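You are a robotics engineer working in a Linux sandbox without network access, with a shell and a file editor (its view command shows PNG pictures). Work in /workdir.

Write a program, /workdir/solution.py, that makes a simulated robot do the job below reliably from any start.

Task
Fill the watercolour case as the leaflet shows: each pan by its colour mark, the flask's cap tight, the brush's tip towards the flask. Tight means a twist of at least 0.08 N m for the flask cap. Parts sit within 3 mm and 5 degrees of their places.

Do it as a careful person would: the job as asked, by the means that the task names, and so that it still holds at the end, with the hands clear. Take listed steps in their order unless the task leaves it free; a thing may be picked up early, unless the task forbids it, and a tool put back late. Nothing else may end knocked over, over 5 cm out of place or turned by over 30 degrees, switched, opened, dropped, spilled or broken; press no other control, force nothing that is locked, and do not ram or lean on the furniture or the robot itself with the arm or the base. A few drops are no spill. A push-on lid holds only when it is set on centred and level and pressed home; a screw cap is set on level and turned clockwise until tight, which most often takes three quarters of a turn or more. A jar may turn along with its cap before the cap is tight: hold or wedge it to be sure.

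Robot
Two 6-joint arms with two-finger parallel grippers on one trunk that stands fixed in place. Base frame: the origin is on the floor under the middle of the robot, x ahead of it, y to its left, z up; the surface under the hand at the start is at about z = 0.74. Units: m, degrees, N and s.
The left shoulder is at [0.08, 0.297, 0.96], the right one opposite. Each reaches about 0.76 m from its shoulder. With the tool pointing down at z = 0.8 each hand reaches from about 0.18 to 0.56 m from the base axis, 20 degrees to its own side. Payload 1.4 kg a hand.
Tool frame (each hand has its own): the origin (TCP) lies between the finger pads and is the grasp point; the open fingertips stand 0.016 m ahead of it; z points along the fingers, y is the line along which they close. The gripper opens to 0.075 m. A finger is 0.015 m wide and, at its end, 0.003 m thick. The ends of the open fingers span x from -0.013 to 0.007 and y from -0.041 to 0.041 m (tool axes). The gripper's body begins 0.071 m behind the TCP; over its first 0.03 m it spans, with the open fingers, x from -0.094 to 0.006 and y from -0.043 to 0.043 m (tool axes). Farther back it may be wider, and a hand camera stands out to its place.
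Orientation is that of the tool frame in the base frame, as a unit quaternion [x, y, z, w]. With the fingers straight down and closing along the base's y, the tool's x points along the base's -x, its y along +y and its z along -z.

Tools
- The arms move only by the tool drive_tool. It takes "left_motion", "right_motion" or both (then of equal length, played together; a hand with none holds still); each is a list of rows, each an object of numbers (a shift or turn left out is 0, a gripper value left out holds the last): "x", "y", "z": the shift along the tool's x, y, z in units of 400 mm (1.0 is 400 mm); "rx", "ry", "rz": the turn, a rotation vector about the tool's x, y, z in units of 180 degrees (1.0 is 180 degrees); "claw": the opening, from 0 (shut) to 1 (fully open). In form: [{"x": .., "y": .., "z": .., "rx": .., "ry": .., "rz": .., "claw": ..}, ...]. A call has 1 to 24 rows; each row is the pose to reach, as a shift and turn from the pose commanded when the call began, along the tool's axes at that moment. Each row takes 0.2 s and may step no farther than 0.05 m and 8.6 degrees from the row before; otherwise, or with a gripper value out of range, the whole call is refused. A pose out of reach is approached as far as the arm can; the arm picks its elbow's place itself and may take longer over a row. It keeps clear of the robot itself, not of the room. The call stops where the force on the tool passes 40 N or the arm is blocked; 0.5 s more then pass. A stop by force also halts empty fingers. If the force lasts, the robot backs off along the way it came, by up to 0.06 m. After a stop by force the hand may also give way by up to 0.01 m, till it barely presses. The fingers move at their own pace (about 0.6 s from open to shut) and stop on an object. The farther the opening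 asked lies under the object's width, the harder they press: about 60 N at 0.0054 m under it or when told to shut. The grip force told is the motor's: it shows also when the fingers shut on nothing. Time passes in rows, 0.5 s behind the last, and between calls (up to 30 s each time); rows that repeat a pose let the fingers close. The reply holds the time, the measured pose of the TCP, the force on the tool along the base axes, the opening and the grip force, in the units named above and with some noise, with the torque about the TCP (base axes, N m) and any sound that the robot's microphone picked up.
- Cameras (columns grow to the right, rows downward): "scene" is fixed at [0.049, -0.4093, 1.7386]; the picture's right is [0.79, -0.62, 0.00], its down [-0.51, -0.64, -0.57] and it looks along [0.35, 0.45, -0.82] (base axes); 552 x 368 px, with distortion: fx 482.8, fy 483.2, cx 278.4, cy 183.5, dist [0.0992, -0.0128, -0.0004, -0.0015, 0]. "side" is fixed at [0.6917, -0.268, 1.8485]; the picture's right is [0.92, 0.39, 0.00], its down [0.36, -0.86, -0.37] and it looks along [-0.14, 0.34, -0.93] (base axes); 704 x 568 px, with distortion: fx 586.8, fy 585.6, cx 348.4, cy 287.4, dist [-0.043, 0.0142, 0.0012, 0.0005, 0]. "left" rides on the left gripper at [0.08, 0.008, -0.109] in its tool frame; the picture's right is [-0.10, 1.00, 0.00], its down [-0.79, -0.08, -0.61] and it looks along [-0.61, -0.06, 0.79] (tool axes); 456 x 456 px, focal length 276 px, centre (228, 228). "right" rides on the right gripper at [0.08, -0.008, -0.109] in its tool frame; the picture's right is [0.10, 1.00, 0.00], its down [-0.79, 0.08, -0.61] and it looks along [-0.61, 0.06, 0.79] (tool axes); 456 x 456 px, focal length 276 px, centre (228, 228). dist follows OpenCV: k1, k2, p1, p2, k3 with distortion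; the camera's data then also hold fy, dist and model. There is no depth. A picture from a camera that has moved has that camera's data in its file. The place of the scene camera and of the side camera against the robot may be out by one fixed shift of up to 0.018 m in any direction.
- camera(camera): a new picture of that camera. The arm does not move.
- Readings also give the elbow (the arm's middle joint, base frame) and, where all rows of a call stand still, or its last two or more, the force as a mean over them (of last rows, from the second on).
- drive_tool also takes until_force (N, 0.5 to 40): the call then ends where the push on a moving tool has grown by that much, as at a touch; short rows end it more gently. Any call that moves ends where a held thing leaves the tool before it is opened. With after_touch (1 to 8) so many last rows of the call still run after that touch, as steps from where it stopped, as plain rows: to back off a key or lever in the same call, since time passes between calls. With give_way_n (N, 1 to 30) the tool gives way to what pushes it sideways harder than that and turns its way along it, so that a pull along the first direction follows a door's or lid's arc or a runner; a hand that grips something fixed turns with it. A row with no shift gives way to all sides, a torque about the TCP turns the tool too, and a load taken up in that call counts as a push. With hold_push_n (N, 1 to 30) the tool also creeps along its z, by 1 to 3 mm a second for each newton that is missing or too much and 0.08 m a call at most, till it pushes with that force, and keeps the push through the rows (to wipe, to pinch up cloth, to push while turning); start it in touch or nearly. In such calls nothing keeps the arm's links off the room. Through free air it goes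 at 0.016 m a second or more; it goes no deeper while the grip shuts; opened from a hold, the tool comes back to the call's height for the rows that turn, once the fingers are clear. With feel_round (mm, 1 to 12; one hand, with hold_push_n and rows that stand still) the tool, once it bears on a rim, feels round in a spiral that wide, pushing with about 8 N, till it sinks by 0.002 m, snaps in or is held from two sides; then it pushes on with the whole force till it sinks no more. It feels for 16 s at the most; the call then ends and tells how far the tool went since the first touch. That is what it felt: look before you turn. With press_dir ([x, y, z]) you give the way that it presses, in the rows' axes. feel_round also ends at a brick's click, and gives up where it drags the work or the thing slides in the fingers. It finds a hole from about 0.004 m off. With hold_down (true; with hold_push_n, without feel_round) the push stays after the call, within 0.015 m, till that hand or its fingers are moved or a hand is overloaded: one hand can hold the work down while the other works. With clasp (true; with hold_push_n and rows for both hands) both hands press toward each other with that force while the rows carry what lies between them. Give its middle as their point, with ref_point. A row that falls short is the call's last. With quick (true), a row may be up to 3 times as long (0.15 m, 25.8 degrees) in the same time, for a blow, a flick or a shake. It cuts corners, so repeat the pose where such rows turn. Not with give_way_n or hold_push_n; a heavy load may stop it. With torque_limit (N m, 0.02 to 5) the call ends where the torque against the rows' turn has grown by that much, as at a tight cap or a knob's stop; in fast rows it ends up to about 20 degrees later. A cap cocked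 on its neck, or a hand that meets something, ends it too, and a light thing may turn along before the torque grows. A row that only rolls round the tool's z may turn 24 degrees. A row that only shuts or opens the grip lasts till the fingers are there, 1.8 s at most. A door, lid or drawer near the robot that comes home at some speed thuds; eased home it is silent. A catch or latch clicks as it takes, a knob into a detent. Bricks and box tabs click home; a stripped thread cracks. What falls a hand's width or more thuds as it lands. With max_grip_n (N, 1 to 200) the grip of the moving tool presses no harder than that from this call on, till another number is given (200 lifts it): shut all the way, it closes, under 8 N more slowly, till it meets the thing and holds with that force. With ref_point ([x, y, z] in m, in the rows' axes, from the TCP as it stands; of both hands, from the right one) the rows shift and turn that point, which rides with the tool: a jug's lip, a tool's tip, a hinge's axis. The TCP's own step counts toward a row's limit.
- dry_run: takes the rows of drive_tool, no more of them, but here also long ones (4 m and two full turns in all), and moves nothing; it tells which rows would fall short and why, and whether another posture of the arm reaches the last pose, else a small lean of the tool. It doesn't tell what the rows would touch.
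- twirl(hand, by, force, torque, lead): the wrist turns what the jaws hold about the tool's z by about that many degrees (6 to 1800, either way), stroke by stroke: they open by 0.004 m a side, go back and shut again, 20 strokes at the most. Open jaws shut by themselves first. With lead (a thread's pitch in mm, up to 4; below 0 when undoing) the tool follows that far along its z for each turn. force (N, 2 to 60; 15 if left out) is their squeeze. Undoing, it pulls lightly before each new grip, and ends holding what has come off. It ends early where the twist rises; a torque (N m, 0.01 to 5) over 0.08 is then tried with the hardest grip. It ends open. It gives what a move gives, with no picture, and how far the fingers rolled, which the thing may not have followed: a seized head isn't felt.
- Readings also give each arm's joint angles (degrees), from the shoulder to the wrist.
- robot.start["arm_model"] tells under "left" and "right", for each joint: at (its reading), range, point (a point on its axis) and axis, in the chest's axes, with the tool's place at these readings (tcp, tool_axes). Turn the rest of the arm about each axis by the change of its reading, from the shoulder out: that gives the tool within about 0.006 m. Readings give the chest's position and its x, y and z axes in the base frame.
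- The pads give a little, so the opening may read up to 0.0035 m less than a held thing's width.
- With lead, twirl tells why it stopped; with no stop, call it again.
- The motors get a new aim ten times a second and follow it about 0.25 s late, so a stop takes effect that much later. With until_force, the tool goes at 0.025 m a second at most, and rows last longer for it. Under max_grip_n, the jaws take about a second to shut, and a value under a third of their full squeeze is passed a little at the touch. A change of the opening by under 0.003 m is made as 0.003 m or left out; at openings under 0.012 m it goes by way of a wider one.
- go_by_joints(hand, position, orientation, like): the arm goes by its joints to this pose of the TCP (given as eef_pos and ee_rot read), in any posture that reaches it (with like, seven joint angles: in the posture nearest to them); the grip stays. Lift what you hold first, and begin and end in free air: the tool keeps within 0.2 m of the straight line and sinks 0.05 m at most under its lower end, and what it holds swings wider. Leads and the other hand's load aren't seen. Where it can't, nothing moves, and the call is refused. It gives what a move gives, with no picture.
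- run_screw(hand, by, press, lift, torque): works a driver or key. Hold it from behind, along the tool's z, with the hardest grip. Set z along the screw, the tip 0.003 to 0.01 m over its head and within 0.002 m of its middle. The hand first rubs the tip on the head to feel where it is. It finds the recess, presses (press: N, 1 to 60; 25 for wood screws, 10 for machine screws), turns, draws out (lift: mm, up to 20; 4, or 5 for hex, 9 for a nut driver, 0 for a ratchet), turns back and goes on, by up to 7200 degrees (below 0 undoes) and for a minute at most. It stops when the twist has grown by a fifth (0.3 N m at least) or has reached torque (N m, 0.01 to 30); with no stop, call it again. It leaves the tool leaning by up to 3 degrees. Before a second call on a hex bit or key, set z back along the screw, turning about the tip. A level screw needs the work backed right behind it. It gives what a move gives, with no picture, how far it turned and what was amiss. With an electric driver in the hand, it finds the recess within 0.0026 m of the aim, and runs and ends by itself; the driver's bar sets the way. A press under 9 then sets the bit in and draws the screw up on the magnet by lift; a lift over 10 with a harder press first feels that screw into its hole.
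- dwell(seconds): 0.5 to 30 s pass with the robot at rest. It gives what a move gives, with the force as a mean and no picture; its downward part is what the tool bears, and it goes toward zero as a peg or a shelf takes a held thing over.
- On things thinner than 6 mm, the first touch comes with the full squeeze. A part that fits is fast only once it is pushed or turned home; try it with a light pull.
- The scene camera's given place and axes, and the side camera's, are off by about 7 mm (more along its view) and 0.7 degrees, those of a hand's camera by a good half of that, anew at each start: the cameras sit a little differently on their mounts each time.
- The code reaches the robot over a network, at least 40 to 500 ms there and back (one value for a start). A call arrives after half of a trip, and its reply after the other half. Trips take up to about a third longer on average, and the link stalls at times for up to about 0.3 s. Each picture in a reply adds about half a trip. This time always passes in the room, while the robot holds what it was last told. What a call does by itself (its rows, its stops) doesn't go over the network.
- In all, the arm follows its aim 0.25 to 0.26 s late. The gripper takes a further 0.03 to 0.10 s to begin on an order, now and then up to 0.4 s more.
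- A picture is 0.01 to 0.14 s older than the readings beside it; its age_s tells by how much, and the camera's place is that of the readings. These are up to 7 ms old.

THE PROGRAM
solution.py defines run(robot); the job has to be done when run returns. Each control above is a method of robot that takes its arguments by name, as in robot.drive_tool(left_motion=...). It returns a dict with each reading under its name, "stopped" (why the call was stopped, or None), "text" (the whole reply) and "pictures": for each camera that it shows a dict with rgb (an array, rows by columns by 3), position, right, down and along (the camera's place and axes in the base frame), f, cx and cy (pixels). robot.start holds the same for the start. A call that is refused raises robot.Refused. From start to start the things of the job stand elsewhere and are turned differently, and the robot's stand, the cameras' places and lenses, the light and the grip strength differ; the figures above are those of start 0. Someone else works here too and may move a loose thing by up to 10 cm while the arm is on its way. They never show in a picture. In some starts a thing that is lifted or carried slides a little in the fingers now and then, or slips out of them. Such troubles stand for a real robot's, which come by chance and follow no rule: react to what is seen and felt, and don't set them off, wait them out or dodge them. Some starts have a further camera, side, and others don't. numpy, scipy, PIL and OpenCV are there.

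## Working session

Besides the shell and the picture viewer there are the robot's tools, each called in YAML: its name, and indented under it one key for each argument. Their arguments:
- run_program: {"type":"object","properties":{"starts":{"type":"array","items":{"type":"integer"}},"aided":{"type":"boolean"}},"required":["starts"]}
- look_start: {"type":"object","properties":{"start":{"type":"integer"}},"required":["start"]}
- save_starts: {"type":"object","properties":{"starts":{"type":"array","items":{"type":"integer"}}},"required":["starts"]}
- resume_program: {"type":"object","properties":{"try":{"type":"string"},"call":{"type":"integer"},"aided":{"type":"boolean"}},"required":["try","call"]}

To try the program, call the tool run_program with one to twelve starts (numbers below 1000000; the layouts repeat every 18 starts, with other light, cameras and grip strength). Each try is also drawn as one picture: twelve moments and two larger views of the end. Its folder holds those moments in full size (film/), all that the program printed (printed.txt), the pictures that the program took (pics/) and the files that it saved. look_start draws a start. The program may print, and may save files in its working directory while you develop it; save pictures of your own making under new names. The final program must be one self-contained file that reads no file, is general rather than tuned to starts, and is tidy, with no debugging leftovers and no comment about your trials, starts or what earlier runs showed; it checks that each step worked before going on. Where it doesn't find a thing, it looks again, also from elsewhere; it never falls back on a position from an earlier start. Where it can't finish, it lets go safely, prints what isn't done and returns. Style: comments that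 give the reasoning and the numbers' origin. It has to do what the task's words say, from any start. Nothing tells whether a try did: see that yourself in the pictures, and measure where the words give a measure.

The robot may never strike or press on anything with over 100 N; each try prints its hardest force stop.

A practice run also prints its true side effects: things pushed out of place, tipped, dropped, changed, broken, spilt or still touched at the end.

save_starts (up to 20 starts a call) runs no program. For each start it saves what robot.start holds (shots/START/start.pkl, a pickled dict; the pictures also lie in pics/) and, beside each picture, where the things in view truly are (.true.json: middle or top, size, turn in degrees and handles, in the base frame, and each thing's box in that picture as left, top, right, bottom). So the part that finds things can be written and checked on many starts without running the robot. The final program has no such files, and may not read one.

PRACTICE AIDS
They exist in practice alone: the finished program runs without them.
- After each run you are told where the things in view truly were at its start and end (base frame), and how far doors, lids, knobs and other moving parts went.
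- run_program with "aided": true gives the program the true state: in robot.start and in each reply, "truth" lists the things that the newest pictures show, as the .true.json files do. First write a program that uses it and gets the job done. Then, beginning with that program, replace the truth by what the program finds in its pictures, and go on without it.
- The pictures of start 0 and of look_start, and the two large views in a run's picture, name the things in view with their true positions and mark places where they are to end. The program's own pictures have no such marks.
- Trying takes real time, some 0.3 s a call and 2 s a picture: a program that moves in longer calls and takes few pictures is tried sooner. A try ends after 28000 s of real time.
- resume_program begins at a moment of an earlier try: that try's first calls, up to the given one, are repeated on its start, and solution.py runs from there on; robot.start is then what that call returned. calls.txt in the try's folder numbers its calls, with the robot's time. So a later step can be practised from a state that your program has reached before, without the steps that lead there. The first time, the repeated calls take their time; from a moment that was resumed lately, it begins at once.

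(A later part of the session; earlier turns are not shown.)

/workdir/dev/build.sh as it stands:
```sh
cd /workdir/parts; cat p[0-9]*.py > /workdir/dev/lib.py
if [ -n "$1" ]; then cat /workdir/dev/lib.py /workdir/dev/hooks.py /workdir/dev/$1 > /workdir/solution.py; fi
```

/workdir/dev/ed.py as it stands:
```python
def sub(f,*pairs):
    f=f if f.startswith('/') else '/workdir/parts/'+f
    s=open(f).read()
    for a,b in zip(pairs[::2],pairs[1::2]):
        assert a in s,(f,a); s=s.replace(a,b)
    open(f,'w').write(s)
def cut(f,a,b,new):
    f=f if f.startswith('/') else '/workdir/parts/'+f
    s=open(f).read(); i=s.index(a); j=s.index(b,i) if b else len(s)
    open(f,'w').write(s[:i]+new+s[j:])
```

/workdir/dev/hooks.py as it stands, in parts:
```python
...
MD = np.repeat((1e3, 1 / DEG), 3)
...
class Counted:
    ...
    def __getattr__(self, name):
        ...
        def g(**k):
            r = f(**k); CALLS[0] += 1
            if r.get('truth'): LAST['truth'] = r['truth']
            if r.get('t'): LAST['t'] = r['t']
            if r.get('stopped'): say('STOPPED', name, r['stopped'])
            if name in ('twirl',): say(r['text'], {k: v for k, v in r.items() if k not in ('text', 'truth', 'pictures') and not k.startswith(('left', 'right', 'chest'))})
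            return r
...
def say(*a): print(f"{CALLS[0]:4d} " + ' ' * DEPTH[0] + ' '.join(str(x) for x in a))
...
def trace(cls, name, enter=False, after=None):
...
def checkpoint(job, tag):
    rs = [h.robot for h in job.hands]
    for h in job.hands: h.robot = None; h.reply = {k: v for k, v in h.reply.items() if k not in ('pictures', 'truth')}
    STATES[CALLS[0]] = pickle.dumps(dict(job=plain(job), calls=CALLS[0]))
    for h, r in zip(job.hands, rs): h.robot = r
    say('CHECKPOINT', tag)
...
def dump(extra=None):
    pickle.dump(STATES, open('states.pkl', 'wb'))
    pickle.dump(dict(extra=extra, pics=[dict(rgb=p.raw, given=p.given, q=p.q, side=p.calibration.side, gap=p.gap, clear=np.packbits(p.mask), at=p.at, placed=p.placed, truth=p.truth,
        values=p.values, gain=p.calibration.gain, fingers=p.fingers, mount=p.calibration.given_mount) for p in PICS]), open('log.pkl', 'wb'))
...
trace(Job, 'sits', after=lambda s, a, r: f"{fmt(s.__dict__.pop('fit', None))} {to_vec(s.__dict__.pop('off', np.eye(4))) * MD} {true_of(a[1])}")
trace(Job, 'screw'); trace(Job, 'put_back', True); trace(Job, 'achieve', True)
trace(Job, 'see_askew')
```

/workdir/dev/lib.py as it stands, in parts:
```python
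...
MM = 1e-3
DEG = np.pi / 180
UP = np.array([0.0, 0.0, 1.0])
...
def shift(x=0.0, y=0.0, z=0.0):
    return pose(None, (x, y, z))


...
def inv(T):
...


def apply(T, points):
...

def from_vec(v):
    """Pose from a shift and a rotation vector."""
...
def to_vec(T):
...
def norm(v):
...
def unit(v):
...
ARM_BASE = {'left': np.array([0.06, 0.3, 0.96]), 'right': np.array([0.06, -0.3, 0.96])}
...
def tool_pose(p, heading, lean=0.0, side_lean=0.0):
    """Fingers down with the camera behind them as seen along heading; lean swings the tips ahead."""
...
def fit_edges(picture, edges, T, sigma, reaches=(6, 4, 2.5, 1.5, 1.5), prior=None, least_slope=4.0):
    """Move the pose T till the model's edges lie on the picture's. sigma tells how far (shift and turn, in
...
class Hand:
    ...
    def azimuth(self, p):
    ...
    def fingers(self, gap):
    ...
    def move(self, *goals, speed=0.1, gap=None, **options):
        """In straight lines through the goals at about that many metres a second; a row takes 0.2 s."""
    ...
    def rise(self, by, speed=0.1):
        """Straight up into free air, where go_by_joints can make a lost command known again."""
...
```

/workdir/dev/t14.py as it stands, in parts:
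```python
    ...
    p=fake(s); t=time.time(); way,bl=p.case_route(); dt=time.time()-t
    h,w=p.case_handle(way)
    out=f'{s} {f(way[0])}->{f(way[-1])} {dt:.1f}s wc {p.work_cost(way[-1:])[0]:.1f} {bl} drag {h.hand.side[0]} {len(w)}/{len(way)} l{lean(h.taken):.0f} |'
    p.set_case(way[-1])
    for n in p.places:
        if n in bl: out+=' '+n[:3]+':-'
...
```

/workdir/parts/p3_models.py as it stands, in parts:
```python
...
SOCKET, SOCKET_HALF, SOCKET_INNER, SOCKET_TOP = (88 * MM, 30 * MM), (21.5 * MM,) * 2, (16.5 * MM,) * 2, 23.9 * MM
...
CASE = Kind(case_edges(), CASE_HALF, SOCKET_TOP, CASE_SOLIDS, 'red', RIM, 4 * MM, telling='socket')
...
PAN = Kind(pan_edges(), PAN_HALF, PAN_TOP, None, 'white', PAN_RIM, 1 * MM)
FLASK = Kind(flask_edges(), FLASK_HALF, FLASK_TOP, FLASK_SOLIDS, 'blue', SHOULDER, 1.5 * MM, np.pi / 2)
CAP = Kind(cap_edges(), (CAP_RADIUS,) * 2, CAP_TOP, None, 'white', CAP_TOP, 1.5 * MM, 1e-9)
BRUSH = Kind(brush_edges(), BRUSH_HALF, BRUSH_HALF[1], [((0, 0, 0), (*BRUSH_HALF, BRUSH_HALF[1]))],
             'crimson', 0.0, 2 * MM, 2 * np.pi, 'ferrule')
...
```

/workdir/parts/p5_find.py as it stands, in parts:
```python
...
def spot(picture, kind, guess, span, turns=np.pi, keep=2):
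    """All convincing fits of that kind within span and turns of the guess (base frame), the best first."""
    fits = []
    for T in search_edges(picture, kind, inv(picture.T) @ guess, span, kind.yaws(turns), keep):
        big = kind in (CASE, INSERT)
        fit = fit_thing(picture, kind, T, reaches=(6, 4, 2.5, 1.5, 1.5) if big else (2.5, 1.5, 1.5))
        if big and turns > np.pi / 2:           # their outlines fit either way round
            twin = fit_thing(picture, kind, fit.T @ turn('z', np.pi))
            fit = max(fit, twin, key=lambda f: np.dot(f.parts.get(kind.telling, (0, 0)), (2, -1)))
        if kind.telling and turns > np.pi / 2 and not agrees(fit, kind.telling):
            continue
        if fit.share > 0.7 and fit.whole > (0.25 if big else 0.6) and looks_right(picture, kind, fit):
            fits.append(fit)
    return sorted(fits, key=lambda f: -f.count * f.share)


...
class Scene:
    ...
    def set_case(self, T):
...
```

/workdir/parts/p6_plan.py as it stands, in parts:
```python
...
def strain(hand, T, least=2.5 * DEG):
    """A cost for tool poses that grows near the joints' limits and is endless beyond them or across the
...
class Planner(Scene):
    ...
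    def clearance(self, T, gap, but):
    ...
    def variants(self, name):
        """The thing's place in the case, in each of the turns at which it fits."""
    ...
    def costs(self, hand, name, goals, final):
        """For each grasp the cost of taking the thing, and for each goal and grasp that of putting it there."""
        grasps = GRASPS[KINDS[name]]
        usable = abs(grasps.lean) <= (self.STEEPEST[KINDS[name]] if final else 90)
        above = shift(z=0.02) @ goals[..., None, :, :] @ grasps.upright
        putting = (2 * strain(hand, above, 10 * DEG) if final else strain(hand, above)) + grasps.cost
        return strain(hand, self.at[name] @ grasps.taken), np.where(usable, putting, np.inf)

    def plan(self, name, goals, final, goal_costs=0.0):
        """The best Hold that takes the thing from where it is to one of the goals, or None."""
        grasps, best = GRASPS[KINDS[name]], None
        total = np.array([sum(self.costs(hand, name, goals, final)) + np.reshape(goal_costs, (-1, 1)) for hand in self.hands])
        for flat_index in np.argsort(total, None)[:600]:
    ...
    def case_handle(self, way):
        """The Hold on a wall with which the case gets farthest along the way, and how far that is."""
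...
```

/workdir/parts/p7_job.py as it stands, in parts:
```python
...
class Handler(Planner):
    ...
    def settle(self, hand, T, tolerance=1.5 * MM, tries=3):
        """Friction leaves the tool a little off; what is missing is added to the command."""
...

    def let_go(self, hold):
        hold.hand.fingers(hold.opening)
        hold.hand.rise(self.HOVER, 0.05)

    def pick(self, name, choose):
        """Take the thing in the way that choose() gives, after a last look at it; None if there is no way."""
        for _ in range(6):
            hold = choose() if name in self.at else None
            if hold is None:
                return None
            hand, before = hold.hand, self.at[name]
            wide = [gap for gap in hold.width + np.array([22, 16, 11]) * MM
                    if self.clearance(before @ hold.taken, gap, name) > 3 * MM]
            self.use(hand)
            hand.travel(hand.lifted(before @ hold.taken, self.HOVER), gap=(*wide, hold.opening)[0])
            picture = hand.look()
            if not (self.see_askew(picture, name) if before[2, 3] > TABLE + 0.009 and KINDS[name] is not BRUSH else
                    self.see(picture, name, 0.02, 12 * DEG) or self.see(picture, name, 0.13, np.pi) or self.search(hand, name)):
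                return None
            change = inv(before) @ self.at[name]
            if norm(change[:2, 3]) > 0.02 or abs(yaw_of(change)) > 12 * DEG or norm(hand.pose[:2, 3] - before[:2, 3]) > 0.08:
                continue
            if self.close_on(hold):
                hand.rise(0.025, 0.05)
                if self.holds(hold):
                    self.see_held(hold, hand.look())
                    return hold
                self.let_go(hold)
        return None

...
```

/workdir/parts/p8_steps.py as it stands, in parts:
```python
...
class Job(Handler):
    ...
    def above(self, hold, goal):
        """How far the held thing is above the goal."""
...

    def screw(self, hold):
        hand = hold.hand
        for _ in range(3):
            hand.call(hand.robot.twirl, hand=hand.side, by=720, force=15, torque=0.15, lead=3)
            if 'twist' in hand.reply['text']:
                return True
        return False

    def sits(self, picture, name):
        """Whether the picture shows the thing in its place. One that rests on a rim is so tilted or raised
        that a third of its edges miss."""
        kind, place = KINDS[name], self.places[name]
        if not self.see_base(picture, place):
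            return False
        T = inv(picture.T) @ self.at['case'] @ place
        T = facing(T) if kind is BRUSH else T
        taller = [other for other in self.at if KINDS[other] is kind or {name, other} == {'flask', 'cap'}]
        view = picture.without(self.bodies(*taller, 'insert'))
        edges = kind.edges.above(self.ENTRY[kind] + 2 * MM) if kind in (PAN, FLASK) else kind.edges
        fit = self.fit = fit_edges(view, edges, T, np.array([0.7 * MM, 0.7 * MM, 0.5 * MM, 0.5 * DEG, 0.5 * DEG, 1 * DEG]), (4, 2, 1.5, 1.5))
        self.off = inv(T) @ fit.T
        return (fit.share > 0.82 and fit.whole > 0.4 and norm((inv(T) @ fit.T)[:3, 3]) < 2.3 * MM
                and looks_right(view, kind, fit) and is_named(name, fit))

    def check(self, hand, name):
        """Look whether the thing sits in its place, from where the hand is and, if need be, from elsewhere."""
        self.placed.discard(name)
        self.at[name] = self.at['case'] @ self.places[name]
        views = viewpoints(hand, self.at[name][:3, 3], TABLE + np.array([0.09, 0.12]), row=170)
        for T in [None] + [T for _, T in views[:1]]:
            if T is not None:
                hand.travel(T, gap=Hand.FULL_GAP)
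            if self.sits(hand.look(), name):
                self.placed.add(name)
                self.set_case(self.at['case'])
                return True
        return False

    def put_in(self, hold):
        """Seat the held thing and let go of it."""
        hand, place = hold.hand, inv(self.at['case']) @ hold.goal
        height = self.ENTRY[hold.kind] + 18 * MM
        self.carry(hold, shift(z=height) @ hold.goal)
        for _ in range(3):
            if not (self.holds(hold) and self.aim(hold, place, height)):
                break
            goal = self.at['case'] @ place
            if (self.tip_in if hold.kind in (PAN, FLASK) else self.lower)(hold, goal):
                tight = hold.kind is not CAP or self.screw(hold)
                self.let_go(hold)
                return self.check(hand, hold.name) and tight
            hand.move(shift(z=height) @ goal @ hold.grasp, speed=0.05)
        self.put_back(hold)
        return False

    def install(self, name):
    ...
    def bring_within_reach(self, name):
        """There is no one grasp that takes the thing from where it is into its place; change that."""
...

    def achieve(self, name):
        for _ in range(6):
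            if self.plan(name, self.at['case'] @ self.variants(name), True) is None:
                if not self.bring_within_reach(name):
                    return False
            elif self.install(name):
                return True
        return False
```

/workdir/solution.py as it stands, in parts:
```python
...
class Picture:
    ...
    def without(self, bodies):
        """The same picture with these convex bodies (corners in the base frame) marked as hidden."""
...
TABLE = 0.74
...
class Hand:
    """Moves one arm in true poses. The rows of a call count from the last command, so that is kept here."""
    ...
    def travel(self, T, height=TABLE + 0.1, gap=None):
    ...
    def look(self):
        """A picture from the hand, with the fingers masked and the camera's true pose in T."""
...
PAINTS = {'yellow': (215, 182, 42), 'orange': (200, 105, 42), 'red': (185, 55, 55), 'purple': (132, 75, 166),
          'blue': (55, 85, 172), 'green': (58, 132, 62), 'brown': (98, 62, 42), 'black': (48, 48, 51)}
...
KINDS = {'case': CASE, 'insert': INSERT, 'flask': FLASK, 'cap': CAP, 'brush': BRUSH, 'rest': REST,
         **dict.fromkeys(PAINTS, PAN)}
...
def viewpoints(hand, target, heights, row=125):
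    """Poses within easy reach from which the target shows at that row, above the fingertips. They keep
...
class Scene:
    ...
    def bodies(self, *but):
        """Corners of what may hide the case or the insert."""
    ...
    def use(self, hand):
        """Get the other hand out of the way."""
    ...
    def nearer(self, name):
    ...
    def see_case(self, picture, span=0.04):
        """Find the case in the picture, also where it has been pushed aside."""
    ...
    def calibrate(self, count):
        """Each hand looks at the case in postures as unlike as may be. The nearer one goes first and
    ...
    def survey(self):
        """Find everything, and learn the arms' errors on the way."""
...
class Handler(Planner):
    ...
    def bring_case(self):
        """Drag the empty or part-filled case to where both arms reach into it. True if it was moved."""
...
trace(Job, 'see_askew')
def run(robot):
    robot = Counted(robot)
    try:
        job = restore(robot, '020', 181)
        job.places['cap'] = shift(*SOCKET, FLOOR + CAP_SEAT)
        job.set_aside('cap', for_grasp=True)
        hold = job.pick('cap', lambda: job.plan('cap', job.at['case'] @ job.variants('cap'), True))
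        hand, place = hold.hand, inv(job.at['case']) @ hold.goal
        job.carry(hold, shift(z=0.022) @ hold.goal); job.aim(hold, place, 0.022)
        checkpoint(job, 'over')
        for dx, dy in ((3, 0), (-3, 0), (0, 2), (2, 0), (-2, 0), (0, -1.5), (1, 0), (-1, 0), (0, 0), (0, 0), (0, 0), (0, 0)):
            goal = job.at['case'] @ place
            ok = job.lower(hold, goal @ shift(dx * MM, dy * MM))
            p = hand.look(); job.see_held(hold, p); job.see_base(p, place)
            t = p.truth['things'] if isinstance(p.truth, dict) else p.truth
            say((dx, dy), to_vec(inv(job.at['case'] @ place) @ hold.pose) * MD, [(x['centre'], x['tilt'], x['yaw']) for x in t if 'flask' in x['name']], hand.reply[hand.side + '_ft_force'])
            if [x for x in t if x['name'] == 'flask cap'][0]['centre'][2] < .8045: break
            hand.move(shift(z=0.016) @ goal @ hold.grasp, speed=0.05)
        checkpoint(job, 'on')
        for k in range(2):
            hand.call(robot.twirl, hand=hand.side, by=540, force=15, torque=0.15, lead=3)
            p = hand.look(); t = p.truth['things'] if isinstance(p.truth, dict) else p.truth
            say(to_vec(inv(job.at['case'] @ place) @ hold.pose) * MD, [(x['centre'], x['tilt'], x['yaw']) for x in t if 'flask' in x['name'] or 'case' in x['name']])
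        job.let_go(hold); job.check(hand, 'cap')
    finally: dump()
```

```bash
cd /workdir/dev; python - <<'EOF'
from ed import *
sub('p6_plan.py','''        putting = (2 * strain(hand, above, 10 * DEG) if final else strain(hand, above)) + grasps.cost
''','''        putting = (2 * strain(hand, above, 10 * DEG) if final else strain(hand, above)) + grasps.cost
        if final and name == 'cap':
            # The TCP lies behind the wrist's axis, so a twirl needs most reach as it passes zero roll.
            at = above.reshape(-1, *above.shape[-3:])[:, 0, :3, 3]
            middles = np.array([tool_pose(p, hand.azimuth(p)) for p in at])
            putting = putting + 2 * strain(hand, middles, 12 * DEG).reshape(*goals.shape[:-2], 1)
''')
sub('p5_find.py','''        if fit.share > 0.7 and fit.whole > (0.25 if big else 0.6) and''','''        if fit.share > 0.7 and fit.whole > (0.25 if big or kind is BRUSH else 0.6) and''')
cut('p7_job.py','    def let_go(self','    def pick(self','''    def opening(self, hold, T):
        """As wide as the neighbours of the thing allow with the tool at T."""
        wide = [gap for gap in hold.width + np.array([22, 16, 11]) * MM if self.clearance(T, gap, hold.name) > 3 * MM]
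        return hold.opening if hold.kind is CASE else (*wide, hold.opening)[0]

    def let_go(self, hold):
        hold.hand.fingers(self.opening(hold, hold.hand.pose))
        hold.hand.rise(self.HOVER, 0.05)

''')
sub('p7_job.py','''            wide = [gap for gap in hold.width + np.array([22, 16, 11]) * MM
                    if self.clearance(before @ hold.taken, gap, name) > 3 * MM]
''','','gap=(*wide, hold.opening)[0])','gap=self.opening(hold, before @ hold.taken))')
sub('p8_steps.py','''    def screw(self''','''    def tip_on(self, hold, goal):
        """The cap has as little play. Tilted by 12 degrees, its low side hooks 2 mm over the neck and is drawn
        against it; the flask is loose enough in its socket to centre itself."""
        hand, ways = hold.hand, []
        neck = shift(z=self.ENTRY[CAP]) @ goal
        for side in (1, -1):
            low = side * unit(hold.grasp[:3, 1] * (1, 1, 0))          # towards a finger, so that the pads bear the tilt

            def held(out, depth, tilt):
                return neck @ from_vec(np.r_[out * low - depth * UP, tilt * np.cross(UP, low)])

            way = [held(3 * MM, -7 * MM, 12 * DEG), held(3 * MM, 1 * MM, 12 * DEG), held(-3 * MM, 1.5 * MM, 12 * DEG),
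                   held(-1.5 * MM, 2 * MM, 0), held(0, self.ENTRY[CAP] + 3 * MM, 0)]
            tools = np.array(way) @ hold.grasp
            ways.append((strain(hand, tools).max(), tools))
        tools = min(ways, key=lambda way: way[0])[1]
        hand.move(shift(z=8 * MM) @ tools[0], tools[0], speed=0.04)
        self.settle(hand, tools[0])
        for T, speed in zip(tools[1:], (0.025, 0.012, 0.04, 0.02)):
            hand.move(T, speed=speed)
            print('   tip_on', to_vec(inv(goal) @ hold.pose) * MD)
        return self.above(hold, goal) < 4.5 * MM

    def screw(self''','''(self.tip_in if hold.kind in (PAN, FLASK) else self.lower)(hold, goal)''','''{PAN: self.tip_in, FLASK: self.tip_in, CAP: self.tip_on}.get(hold.kind, self.lower)(hold, goal)''',
'''        fit = self.fit = fit_edges(view, edges, T, np.array([0.7 * MM, 0.7 * MM, 0.5 * MM, 0.5 * DEG, 0.5 * DEG, 1 * DEG]), (4, 2, 1.5, 1.5))''',
'''        sigma = np.array([(2 if kind is BRUSH else 0.7) * MM, 0.7 * MM, 0.5 * MM, 0.5 * DEG, 0.5 * DEG, 1 * DEG])
        fit = self.fit = fit_edges(view, edges, T, sigma, (4, 2, 1.5, 1.5))''')
cut('p8_steps.py','    def achieve(self',None,'''    def achieve(self, name):
        for _ in range(6):
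            if name not in self.at:
                return False
            if self.plan(name, self.at['case'] @ self.variants(name), True) is None:
                if not self.bring_within_reach(name):
                    return False
            elif self.install(name):
                return True
        return False
''')
sub('/workdir/dev/hooks.py',"trace(Job, 'screw');","trace(Job, 'tip_on', after=lambda s, a, r: to_vec(inv(a[1]) @ a[0].pose) * MD); trace(Job, 'screw');",
"say(r['text'], {k: v","say([l for l in r['text'].split('\\n') if not l.startswith(('left', 'right', 'chest'))], {k: v")
sub('/workdir/dev/t14.py','''    h,w=p.case_handle(way)
''','''    if way is None: print(s,'no way'); continue
    h,w=p.case_handle(way)
''',"    p.set_case(way[-1])\n    for","    p.set_case(way[-1]); out+=f' sock {min(norm(apply(way[-1],(*SOCKET,0))[:2]-b[:2]) for b in ARM_BASE.values())*1e3:.0f}'\n    for")
EOF
sh build.sh; python t14.py; python lay.py | cut -c1-130
```

```text
0 (559,84,-81)->(360,10,-81) 0.6s wc 8.7 ['green'] drag l 20/20 l0 | sock 412 ins:X yel:r20/1 ora:l0/0 red:l0/0 pur:r0/0 blu:l0/0 gre:- bro:r20/3 bla:l0/0 fla:r15/1 cap:X bru:r22/3
1 (503,-53,-90)->(360,-80,-70) 0.6s wc 2.5 ['blue', 'green'] drag r 19/19 l0 | sock 387 ins:l5/1 yel:r0/1 ora:l0/0 red:l10/0 pur:r0/0 blu:- gre:- bro:r10/1 bla:l15/1 fla:r0/0 cap:r0/0 bru:r14/1
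2 (708,-102,19)->(360,-80,89) 0.9s wc 9.6 ['orange', 'blue', 'green'] drag r 47/47 l25 | sock 398 ins:X yel:r0/0 ora:- red:l20/3 pur:r10/0 blu:- gre:- bro:r10/0 bla:l5/0 fla:r25/3 cap:r0/0 bru:r50/4
3 (524,94,-94)->(390,40,-114) 0.9s wc 4.0 ['yellow', 'flask'] drag l 19/19 l0 | sock 406 ins:X yel:- ora:l5/0 red:l5/0 pur:r5/0 blu:l0/0 gre:r15/1 bro:l15/1 bla:l0/0 fla:- cap:r0/0 bru:r22/2
4 (594,-59,-8)->(360,-50,-68) 0.6s wc 6.1 ['orange'] drag r 35/35 l0 | sock 403 ins:X yel:r5/0 ora:- red:l5/0 pur:r0/0 blu:l0/0 gre:r15/1 bro:r10/1 bla:l15/1 fla:r0/0 cap:r0/1 bru:r31/4
5 (490,-80,-90)->(360,-50,-90) 0.5s wc 4.8 [] drag r 14/14 l0 | sock 368 ins:X yel:r10/0 ora:l5/0 red:l10/0 pur:r0/0 blu:l0/0 gre:r10/1 bro:r20/3 bla:l5/0 fla:r20/1 cap:r0/0 bru:r31/3
6 (642,50,161)->(360,40,-179) 1.1s wc 5.0 ['blue', 'green'] drag l 30/30 l0 | sock 361 ins:X yel:r10/0 ora:l5/0 red:l0/0 pur:r5/0 blu:- gre:- bro:r5/0 bla:l0/0 fla:r5/0 cap:r0/0 bru:r22/3
7 (605,9,163)->(360,40,173) 0.5s wc 5.0 [] drag l 25/25 l0 | sock 349 ins:X yel:r5/0 ora:l0/0 red:l0/0 pur:r0/0 blu:l5/0 gre:r10/0 bro:r5/0 bla:l0/0 fla:r10/0 cap:r0/0 bru:r22/2
8 no way
9 (600,14,-19)->(360,40,-89) 0.7s wc 4.4 ['green'] drag l 38/38 l0 | sock 417 ins:l20/2 yel:r25/2 ora:l0/0 red:l5/1 pur:r5/0 blu:l0/0 gre:- bro:r20/3 bla:l0/0 fla:r15/1 cap:r0/0 bru:r28/2
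10 (533,-101,-19)->(390,-80,-49) 0.5s wc 2.6 [] drag r 21/21 l0 | sock 445 ins:l20/1 yel:r0/0 ora:l0/0 red:l5/0 pur:r0/0 blu:l0/0 gre:r10/1 bro:r0/0 bla:r0/0 fla:r0/0 cap:r0/1 bru:r10/1
11 (601,-21,147)->(360,10,-173) 0.5s wc 3.8 ['orange'] drag r 31/31 l10 | sock 346 ins:l25/1 yel:r5/0 ora:- red:l5/0 pur:r0/0 blu:l5/0 gre:r25/3 bro:r0/0 bla:l0/0 fla:r15/0 cap:r0/0 bru:r22/2
12 (528,24,6)->(360,-20,-64) 0.6s wc 2.9 ['green', 'flask'] drag l 32/32 l5 | sock 424 ins:l20/2 yel:r10/0 ora:l0/0 red:l0/0 pur:r5/0 blu:l0/0 gre:- bro:r10/1 bla:l0/0 fla:- cap:r0/0 bru:r14/2
13 (590,-98,178)->(360,-80,178) 0.6s wc 6.1 ['blue'] drag r 22/22 l10 | sock 286 ins:l25/4 yel:r0/0 ora:l25/3 red:l20/2 pur:r0/0 blu:- gre:r5/0 bro:r0/0 bla:l5/0 fla:r20/1 cap:r0/0 bru:r30/3
14 (562,71,-89)->(360,40,-79) 0.9s wc 3.2 ['orange', 'blue', 'green'] drag l 22/22 l0 | sock 433 ins:l15/1 yel:r25/1 ora:- red:l0/0 pur:r15/1 blu:- gre:- bro:r20/3 bla:l0/0 fla:r5/0 cap:r0/0 bru:r22/2
15 (546,76,-171)->(420,40,-141) 1.0s wc 4.0 ['green'] drag l 20/20 l0 | sock 406 ins:l20/1 yel:r25/3 ora:l10/1 red:l10/0 pur:r10/0 blu:l5/0 gre:- bro:r10/1 bla:l0/0 fla:r0/0 cap:r0/0 bru:r22/2
16 (612,-115,-1)->(360,-50,-61) 0.7s wc 3.8 ['orange', 'green'] drag r 37/37 l0 | sock 414 ins:X yel:r5/0 ora:- red:l0/0 pur:r0/0 blu:l0/0 gre:- bro:r5/1 bla:l5/0 fla:r0/0 cap:r0/0 bru:r31/2
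17 (501,108,-99)->(360,10,-99) 0.8s wc 6.2 ['blue', 'flask', 'cap'] drag l 17/17 l0 | sock 384 ins:X yel:r20/1 ora:l0/0 red:l5/0 pur:r0/0 blu:- gre:r10/1 bro:r20/3 bla:l0/0 fla:- cap:- bru:r36/3
0 case(559,84,-81) insert(685,380,-135) flask(551,-118,71) brush(641,-135,-53) cap(622,-259,102) | (430,-175) (343,266) (479,376) 
1 case(503,-53,-90) insert(536,179,88) flask(476,-241,-91) brush(614,-290,-73) cap(543,-251,139) | (381,-251) (336,85) (434,413) (
2 case(708,-102,19) insert(726,266,-176) flask(656,-284,94) brush(770,-344,-116) cap(546,-422,16) | (434,-282) (389,-7) (562,121) 
3 case(524,94,-94) insert(745,333,168) flask(455,-78,100) brush(611,-180,-89) cap(481,-216,-125) rest(611,-171,-89) | (376,-32) (3
4 case(594,-59,-8) insert(675,167,8) flask(480,-292,-72) brush(723,-348,-71) cap(577,-371,7) | (288,-217) (341,13) (528,388) (478,
5 case(490,-80,-90) insert(588,141,169) flask(599,-305,-74) brush(671,-235,-79) cap(511,-353,-21) | (346,-254) (323,123) (407,224)
6 case(642,50,161) insert(637,350,110) flask(489,-109,150) brush(633,-239,-73) cap(421,-176,-55) rest(631,-231,-73) | (346,-111) (
7 case(605,9,163) insert(679,322,92) flask(541,-161,57) brush(659,-245,-92) cap(451,-150,-125) | (354,-92) (420,178) (332,251) (42
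8 case(471,-151,-86) insert(691,159,-179) flask(517,-325,-145) brush(590,-364,-90) cap(440,-477,-30) rest(590,-356,-90) | (462,-41
9 case(600,14,-19) insert(591,251,-12) flask(550,-147,170) brush(663,-202,-119) cap(538,-225,153) | (391,-184) (345,266) (463,420)
10 case(533,-101,-19) insert(599,159,-108) flask(519,-294,-100) brush(595,-346,-113) cap(492,-398,-79) rest(598,-339,-113) | (344,
11 case(601,-21,147) insert(626,294,-105) flask(569,-264,34) brush(668,-310,-126) cap(543,-334,8) | (506,-268) (411,108) (482,320)
12 case(528,24,6) insert(592,222,0) flask(493,-115,-83) brush(615,-193,-63) cap(562,-307,-80) | (541,-201) (484,366) (330,382) (44
13 case(590,-98,178) insert(639,163,-85) flask(597,-280,146) brush(699,-281,-75) cap(441,-260,115) rest(697,-273,-75) | (275,-239)
14 case(562,71,-89) insert(568,425,-153) flask(514,-112,125) brush(626,-192,-111) cap(393,-139,-54) rest(629,-184,-111) | (447,-17
15 case(546,76,-171) insert(602,377,-89) flask(475,-87,-93) brush(611,-117,-122) cap(429,-261,-82) | (323,-195) (308,122) (316,313
16 case(612,-115,-1) insert(631,133,7) flask(496,-269,-83) brush(669,-310,-80) cap(476,-412,-170) | (413,-339) (285,50) (405,217) 
17 case(501,108,-99) insert(686,134,86) flask(528,-84,173) brush(688,-116,-112) cap(479,-84,-92) | (356,-159) (273,257) (528,356) 
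```

```bash
cd /workdir/dev; python - <<'EOF'
from ed import *
sub('p8_steps.py','''        taller = [other for other in self.at if KINDS[other] is kind or {name, other} == {'flask', 'cap'}]
        view = picture.without(self.bodies(*taller, 'insert'))
''','''        top = self.at['case'][2, 3] + place[2, 3] + kind.height
        view = picture.without([body for body in self.bodies(name) if body[:, 2].max() > top + 2 * MM])
''')
s=open('/workdir/parts/p8_steps.py').read()
s+='''
    def inspect(self):
        """A look at the whole; what is in doubt there is looked at closely."""
        hand = self.nearer('case')
        self.use(hand)
        for _, T in viewpoints(hand, self.at['case'][:3, 3], TABLE + np.array([0.15, 0.19]))[:1]:
            hand.travel(T, gap=Hand.FULL_GAP)
        picture = hand.look()
        self.see_case(picture)
        for name in [name for name in self.places if name in self.placed and not self.sits(picture, name)]:
            hand = self.nearer(name)
            self.use(hand)
            self.check(hand, name, False)

    def work(self):
        self.survey()
        if 'case' not in self.at:
            return
        if self.bring_case():
            self.calibrate(4)
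        for _ in range(3):
            for name in self.places:
                base = 'insert' if name in PAINTS else 'flask' if name == 'cap' else None
                if name not in self.placed and base in (None, *self.placed):
                    self.achieve(name)
            self.inspect()
            if len(self.placed) == len(self.places):
                return


def run(robot):
    job = Job(robot)
    job.work()
    job.use(None)
    missing = [name for name in job.places if name not in job.placed]
    print('Not done: ' + ', '.join(missing) if missing else 'The case is filled.')
'''
open('/workdir/parts/p8_steps.py','w').write(s)
cut('p8_steps.py','    def check(self','    def put_in','''    def check(self, hand, name, near=True):
        """Look whether the thing sits in its place: from where the hand is, if that is near, and from elsewhere."""
        self.placed.discard(name)
        self.at[name] = self.at['case'] @ self.places[name]
        views = [T for _, T in viewpoints(hand, self.at[name][:3, 3], self.at[name][2, 3] + np.array([0.08, 0.11]), row=150)]
        for T in ([None] * near + views[:25:12])[:3]:
            if T is not None:
                hand.travel(T, gap=Hand.FULL_GAP)
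            if self.sits(hand.look(), name):
                self.placed.add(name)
                self.set_case(self.at['case'])
                return True
        return False

''')
s=open('/workdir/dev/hooks.py').read()
s+='''
trace(Job, 'inspect', True)
for n in ('survey', 'bring_case', 'calibrate', 'achieve'):
    def _wrap(n=n, f=getattr(Job, n)):
        def g(self, *a, **k):
            r = f(self, *a, **k)
            if DEPTH[0] == 0: checkpoint(self, f"{n} {a} t={LAST.get('t')} cpu={time.process_time():.0f}")
            return r
        setattr(Job, n, g)
    _wrap()
_init = Job.__init__
def _logged_init(self, robot):
    _init(self, robot); LAST['job'] = self
Job.__init__ = _logged_init
_run = run
'''
open('/workdir/dev/hooks.py','w').write(s)
open('/workdir/dev/x7.py','w').write('''def run(robot):
    try: _run(Counted(robot))
    finally: dump()
''')
EOF
sh build.sh x7.py; python -c "
import runpy; runpy.run_path('/workdir/solution.py')"
```

```text
(no output)
```

run_program:
  starts: [101,102,103]
  aided: true

```text
start 101: the program ran to its end; ended at 2367 s after 1389 calls; force stops 2, the hardest at 40 N; side effects: none; picture: runs/022_start101/film.png
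truly, at the start (base frame, m): watercolour case middle [0.601, -0.021, 0.752], turned 147.0 degrees; pan insert middle [0.626, 0.294, 0.751], turned -105.0 degrees; paint pan middle [0.506, -0.268, 0.747], turned 163.0 degrees; paint pan middle [0.411, 0.108, 0.747], turned 59.0 degrees; paint pan middle [0.482, 0.32, 0.747], turned -1.0 degrees; paint pan middle [0.499, -0.389, 0.747], turned -30.0 degrees; paint pan middle [0.49, 0.167, 0.747], turned -59.0 degrees; paint pan middle [0.628, -0.213, 0.747], turned -78.0 degrees; paint pan middle [0.331, -0.203, 0.747], turned -7.0 degrees; paint pan middle [0.333, 0.141, 0.747], turned 118.0 degrees; water flask middle [0.569, -0.264, 0.764], turned 34.0 degrees; wash brush middle [0.668, -0.31, 0.757], turned -126.0 degrees; flask cap middle [0.543, -0.334, 0.747], turned 8.0 degrees
truly, at the end (base frame, m): watercolour case middle [0.384, 0.009, 0.752], turned -179.0 degrees; pan insert middle [0.377, 0.28, 0.751], turned 2.0 degrees; paint pan middle [0.506, -0.268, 0.747], turned 163.0 degrees; paint pan middle [0.411, 0.166, 0.747], turned 122.0 degrees; paint pan middle [0.482, 0.32, 0.747], turned -1.0 degrees; paint pan middle [0.499, -0.389, 0.747], turned -30.0 degrees; paint pan middle [0.494, 0.268, 0.747], turned -20.0 degrees; paint pan middle [0.628, -0.213, 0.747], turned -78.0 degrees; paint pan middle [0.331, -0.203, 0.747], turned -7.0 degrees; paint pan middle [0.333, 0.141, 0.747], turned 118.0 degrees; water flask middle [0.479, 0.227, 0.756], turned -95.0 degrees; wash brush middle [0.402, 0.067, 0.764], turned -179.0 degrees; flask cap middle [0.477, 0.201, 0.756], turned 175.0 degrees
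0.5]
1350     close_on <insert left w8 lean5 c0.1 gap7.4> = True 
1352     see_held <insert left w8 lean5 c0.1 gap7.0> p492 = fit382/1.00 [-0.2  0.6 -0.4  0.7  1.1 -0. ]
1352   < pick = <insert left w8 lean5 c0.1 gap7.0> 
1352   > put_in <insert left w8 lean5 c0.1 gap7.0>
1355     carry <insert left w8 lean5 c0.1 gap7.0> (418.8,-9.7,42.2,-179.2) = True 
1356     see_held <insert left w8 lean5 c0.1 gap7.0> p493 = fit382/1.00 [ 0.1  0.1  0.  -0.1 -0.5 -0.1]
1356     see_base p493 (-30.0,18.0,-727.6,0.0) = False (388.6,7.9,0.2,-179.2)true(384,9,0,-179,t0)
1358     aim <insert left w8 lean5 c0.1 gap7.0> (-30.0,18.0,-727.6,0.0) 29.6m = False 
1358    > put_back <insert left w8 lean5 c0.1 gap7.0>
1361      carry <insert left w8 lean5 c0.1 gap7.0> (370.0,280.0,20.0,0.0) = True 
1364    < put_back = None 
1364   < put_in = False 
1364  < install = False 
1364  > install insert
1364   > pick insert 
1366     see p495 insert 20.0m 209.4m = True (379.3,277.8,2.0,-0.6)true(378,279,0,2,t0)
1370     settle left (379.3,276.8,26.9,89.4) = 0.9m [-0.8  0.2 -0.3]
1371     close_on <insert left w8 lean5 c0.1 gap7.4> = True 
1373     see_held <insert left w8 lean5 c0.1 gap7.0> p496 = fit382/1.00 [-0.2  0.9 -0.3  0.6  1.1 -0.1]
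1373   < pick = <insert left w8 lean5 c0.1 gap7.0> 
1373   > put_in <insert left w8 lean5 c0.1 gap7.0>
1376     carry <insert left w8 lean5 c0.1 gap7.0> (418.8,-9.7,42.2,-179.2) = True 
1377     see_held <insert left w8 lean5 c0.1 gap7.0> p497 = fit382/1.00 [ 0.1  0.1  0.  -0.  -0.5 -0.1]
1377     see_base p497 (-30.0,18.0,-727.6,0.0) = False (388.6,7.9,0.2,-179.2)true(384,9,0,-179,t0)
1379     aim <insert left w8 lean5 c0.1 gap7.0> (-30.0,18.0,-727.6,0.0) 29.6m = False 
1379    > put_back <insert left w8 lean5 c0.1 gap7.0>
1382      carry <insert left w8 lean5 c0.1 gap7.0> (370.0,280.0,20.0,0.0) = True 
1385    < put_back = None 
1385   < put_in = False 
1385  < install = False 
1385 < achieve = False 
1385 CHECKPOINT achieve ('insert',) t=2354.4 cpu=69
1385 > achieve flask
1385  > set_aside flask
1385   > pick flask 
1385   < pick = None 
1385  < set_aside = False 
1385 < achieve = False 
1385 CHECKPOINT achieve ('flask',) t=2354.4 cpu=69
1385 > inspect
1388   see_base p499 (-17.0,-58.0,-716.0,0.0) = True (383.3,-12.0,4.0,178.3)true(384,9,0,-179,t0)
1388   sits p499 brush = True fit71/0.99 [-0.4 -1.5  0.   0.   0.5 -0.1] true(402,67,18,-179,t18)
1388 < inspect = None 
Not done: insert, yellow, orange, red, purple, blue, green, brown, black, flask, cap

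start 102: the program ran to its end; ended at 1309 s after 739 calls; force stops 0; side effects: none; picture: runs/022_start102/film.png
truly, at the start (base frame, m): watercolour case middle [0.528, 0.024, 0.752], turned 6.0 degrees; pan insert middle [0.592, 0.222, 0.751], turned 0.0 degrees; paint pan middle [0.541, -0.201, 0.747], turned -59.0 degrees; paint pan middle [0.484, 0.366, 0.747], turned -102.0 degrees; paint pan middle [0.33, 0.382, 0.747], turned -53.0 degrees; paint pan middle [0.441, -0.316, 0.747], turned 160.0 degrees; paint pan middle [0.432, 0.153, 0.747], turned 125.0 degrees; paint pan middle [0.362, -0.142, 0.747], turned -146.0 degrees; paint pan middle [0.412, -0.207, 0.747], turned 110.0 degrees; paint pan middle [0.363, 0.297, 0.747], turned 29.0 degrees; water flask middle [0.493, -0.115, 0.764], turned -83.0 degrees; wash brush middle [0.615, -0.193, 0.757], turned -63.0 degrees; flask cap middle [0.562, -0.307, 0.747], turned -80.0 degrees
truly, at the end (base frame, m): watercolour case middle [0.387, -0.03, 0.752], turned -62.0 degrees; pan insert middle [0.389, 0.005, 0.763], turned -62.0 degrees; paint pan middle [0.386, 0.065, 0.759], turned -64.0 degrees; paint pan middle [0.402, 0.033, 0.759], turned -62.0 degrees; paint pan middle [0.419, 0.001, 0.759], turned -62.0 degrees; paint pan middle [0.436, -0.03, 0.759], turned 118.0 degrees; paint pan middle [0.341, 0.041, 0.759], turned 118.0 degrees; paint pan middle [0.358, 0.009, 0.759], turned 118.0 degrees; paint pan middle [0.375, -0.022, 0.759], turned 118.0 degrees; paint pan middle [0.392, -0.054, 0.759], turned 118.0 degrees; water flask middle [0.447, -0.207, 0.764], turned -93.0 degrees; wash brush middle [0.328, -0.043, 0.764], turned -62.0 degrees; flask cap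 middle [0.447, -0.207, 0.791], turned 7.0 degrees
one 
 730  < install = False 
 730  > install flask
 730   > pick flask 
 732     see_askew p183 flask = None 
 732   < pick = None 
 732  < install = False 
 732  > install flask
 732   > pick flask 
 734     see_askew p184 flask = None 
 734   < pick = None 
 734  < install = False 
 734  > install flask
 734   > pick flask 
 736     see_askew p185 flask = None 
 736   < pick = None 
 736  < install = False 
 736 < achieve = False 
 736 CHECKPOINT achieve ('flask',) t=1300.2 cpu=41
 736 > inspect
 738   see_base p186 (-30.0,18.0,-727.6,0.0) = True (384.5,-27.1,-0.8,-61.9)true(387,-30,0,-62,t0)
 738   sits p186 insert = True fit193/0.98 [ 0.   0.1 -0.  -0.3  0.1  0. ] true(389,5,12,-62,t0)
 738   see_base p186 (-84.0,43.0,-727.6,0.0) = True (384.5,-27.1,-0.8,-61.9)true(387,-30,0,-62,t0)
 738   sits p186 yellow = True fit40/0.91 [-0.3  0.5  0.3  0.1 -0.1 -1.3] true(386,65,12,-64,t0)
 738   see_base p186 (-48.0,43.0,-727.6,0.0) = True (384.5,-27.1,-0.8,-61.9)true(387,-30,0,-62,t0)
 738   sits p186 orange = True fit65/1.00 [-0.5  0.2  0.   0.1 -0.1  0.4] true(402,33,12,-62,t0)
 738   see_base p186 (-12.0,43.0,-727.6,0.0) = True (384.5,-27.1,-0.8,-61.9)true(387,-30,0,-62,t0)
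 738   sits p186 red = True fit67/1.00 [-0.1  0.3 -0.1  0.2 -0.  -0.1] true(419,1,12,-62,t0)
 738   see_base p186 (24.0,43.0,-727.6,0.0) = True (384.5,-27.1,-0.8,-61.9)true(387,-30,0,-62,t0)
 738   sits p186 purple = True fit68/1.00 [ 0.   0.5 -0.1  0.2  0.   0.1] true(436,-30,12,118,t0)
 738   see_base p186 (-84.0,-7.0,-727.6,0.0) = True (384.5,-27.1,-0.8,-61.9)true(387,-30,0,-62,t0)
 738   sits p186 blue = True fit66/0.97 [-0.5  0.1 -0.1  0.1 -0.4 -0.4] true(341,41,12,118,t0)
 738   see_base p186 (-48.0,-7.0,-727.6,0.0) = True (384.5,-27.1,-0.8,-61.9)true(387,-30,0,-62,t0)
 738   sits p186 green = True fit67/1.00 [-0.2  0.2 -0.   0.1  0.1 -0.1] true(358,9,12,118,t0)
 738   see_base p186 (-12.0,-7.0,-727.6,0.0) = True (384.5,-27.1,-0.8,-61.9)true(387,-30,0,-62,t0)
 738   sits p186 brown = True fit63/1.00 [-0.6  0.  -0.1  0.1 -0.   0. ] true(375,-22,12,118,t0)
 738   see_base p186 (24.0,-7.0,-727.6,0.0) = True (384.5,-27.1,-0.8,-61.9)true(387,-30,0,-62,t0)
 738   sits p186 black = True fit68/1.00 [-0.4  0.3 -0.4  0.   0.   0. ] true(392,-54,12,118,t0)
 738   see_base p186 (-17.0,-58.0,-716.0,0.0) = True (384.7,-27.4,0.0,-61.7)true(387,-30,0,-62,t0)
 738   sits p186 brush = True fit71/0.99 [ 0.1 -0.2  0.2  0.  -0.3  0.2] true(328,-43,17,-62,t24)
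 738 < inspect = None 
Not done: flask, cap

start 103: the program ran to its end; ended at 1520 s after 842 calls; force stops 0; side effects: none; picture: runs/022_start103/film.png
truly, at the start (base frame, m): watercolour case middle [0.59, -0.098, 0.752], turned 178.0 degrees; pan insert middle [0.639, 0.163, 0.751], turned -85.0 degrees; paint pan middle [0.275, -0.239, 0.747], turned 90.0 degrees; paint pan middle [0.529, 0.045, 0.747], turned -1.0 degrees; paint pan middle [0.301, 0.192, 0.747], turned 30.0 degrees; paint pan middle [0.314, -0.335, 0.747], turned 30.0 degrees; paint pan middle [0.349, -0.028, 0.747], turned -135.0 degrees; paint pan middle [0.537, -0.31, 0.747], turned 51.0 degrees; paint pan middle [0.429, -0.339, 0.747], turned -90.0 degrees; paint pan middle [0.479, 0.249, 0.747], turned 41.0 degrees; water flask middle [0.597, -0.28, 0.764], turned 146.0 degrees; wash brush middle [0.699, -0.281, 0.757], turned -75.0 degrees; flask cap middle [0.441, -0.26, 0.747], turned 115.0 degrees
truly, at the end (base frame, m): watercolour case middle [0.307, -0.097, 0.758], turned 107.0 degrees; pan insert middle [0.418, 0.183, 0.751], turned -70.0 degrees; paint pan middle [0.262, -0.245, 0.748], turned 110.0 degrees; paint pan middle [0.529, 0.045, 0.747], turned -1.0 degrees; paint pan middle [0.301, 0.192, 0.747], turned 30.0 degrees; paint pan middle [0.314, -0.335, 0.747], turned 30.0 degrees; paint pan middle [0.45, 0.084, 0.747], turned -31.0 degrees; paint pan middle [0.537, -0.31, 0.747], turned 51.0 degrees; paint pan middle [0.429, -0.339, 0.747], turned -90.0 degrees; paint pan middle [0.479, 0.249, 0.747], turned 41.0 degrees; water flask middle [0.252, -0.021, 0.778], turned -162.0 degrees; wash brush middle [0.367, -0.097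, 0.771], turned 107.0 degrees; flask cap middle [0.251, -0.019, 0.805], turned 14.0 degrees
 808  < install = False 
 808  > install insert
 808   > pick insert 
 810     see p203 insert 20.0m 209.4m = True (408.3,201.6,-3.2,-60.1)true(419,189,0,-61,t0)
 811     settle left (409.1,202.1,21.7,29.9) = 1.4m [-1.2 -0.7 -0.3]
 812     close_on <insert left w8 lean5 c0.2 gap7.2> = True 
 814     see_held <insert left w8 lean5 c0.2 gap7.2> p204 = fit379/1.00 [-0.2 -0.8 -0.2  0.5 -0.4 -0.3]
 814   < pick = <insert left w8 lean5 c0.2 gap7.2> 
 814   > put_in <insert left w8 lean5 c0.2 gap7.2>
 815    STOPPED drive_tool stopped in row 8 (left hand): the held thing left the tool; the commanded pose is now the measured one
 815     carry <insert left w8 lean5 c0.2 gap0.0> (300.0,-128.7,47.2,108.8) = False 
 815    > put_back <insert left w8 lean5 c0.2 gap0.0>
 818    < put_back = None 
 818   < put_in = False 
 818  < install = False 
 818  > install insert
 818   > pick insert 
 820     see_askew p205 insert = None 
 820   < pick = None 
 820  < install = False 
 820  > install insert
 820   > pick insert 
 822     see_askew p206 insert = None 
 822   < pick = None 
 822  < install = False 
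 822  > install insert
 822   > pick insert 
 824     see_askew p207 insert = None 
 824   < pick = None 
 824  < install = False 
 824 < achieve = False 
 824 CHECKPOINT achieve ('insert',) t=1485.6 cpu=52
 824 > achieve flask
 824  > install flask
 824   > pick flask 
 827     see_askew p208 flask = None 
 827   < pick = None 
 827  < install = False 
 827  > install flask
 827   > pick flask 
 829     see_askew p209 flask = None 
 829   < pick = None 
 829  < install = False 
 829  > install flask
 829   > pick flask 
 831     see_askew p210 flask = None 
 831   < pick = None 
 831  < install = False 
 831  > install flask
 831   > pick flask 
 833     see_askew p211 flask = None 
 833   < pick = None 
 833  < install = False 
 833  > install flask
 833   > pick flask 
 835     see_askew p212 flask = None 
 835   < pick = None 
 835  < install = False 
 835  > install flask
 835   > pick flask 
 837     see_askew p213 flask = None 
 837   < pick = None 
 837  < install = False 
 837 < achieve = False 
 837 CHECKPOINT achieve ('flask',) t=1503.7 cpu=54
 837 > inspect
 841   see_base p214 (-17.0,-58.0,-716.0,0.0) = True (324.0,-100.0,6.0,106.9)true(307,-97,-1,107,t3)
 841   sits p214 brush = True fit64/1.00 [-0.7 -0.5  0.4 -0.  -0.5  1.7] true(367,-97,20,107,t36)
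 841 < inspect = None 
Not done: insert, yellow, orange, red, purple, blue, green, brown, black, flask, cap
```

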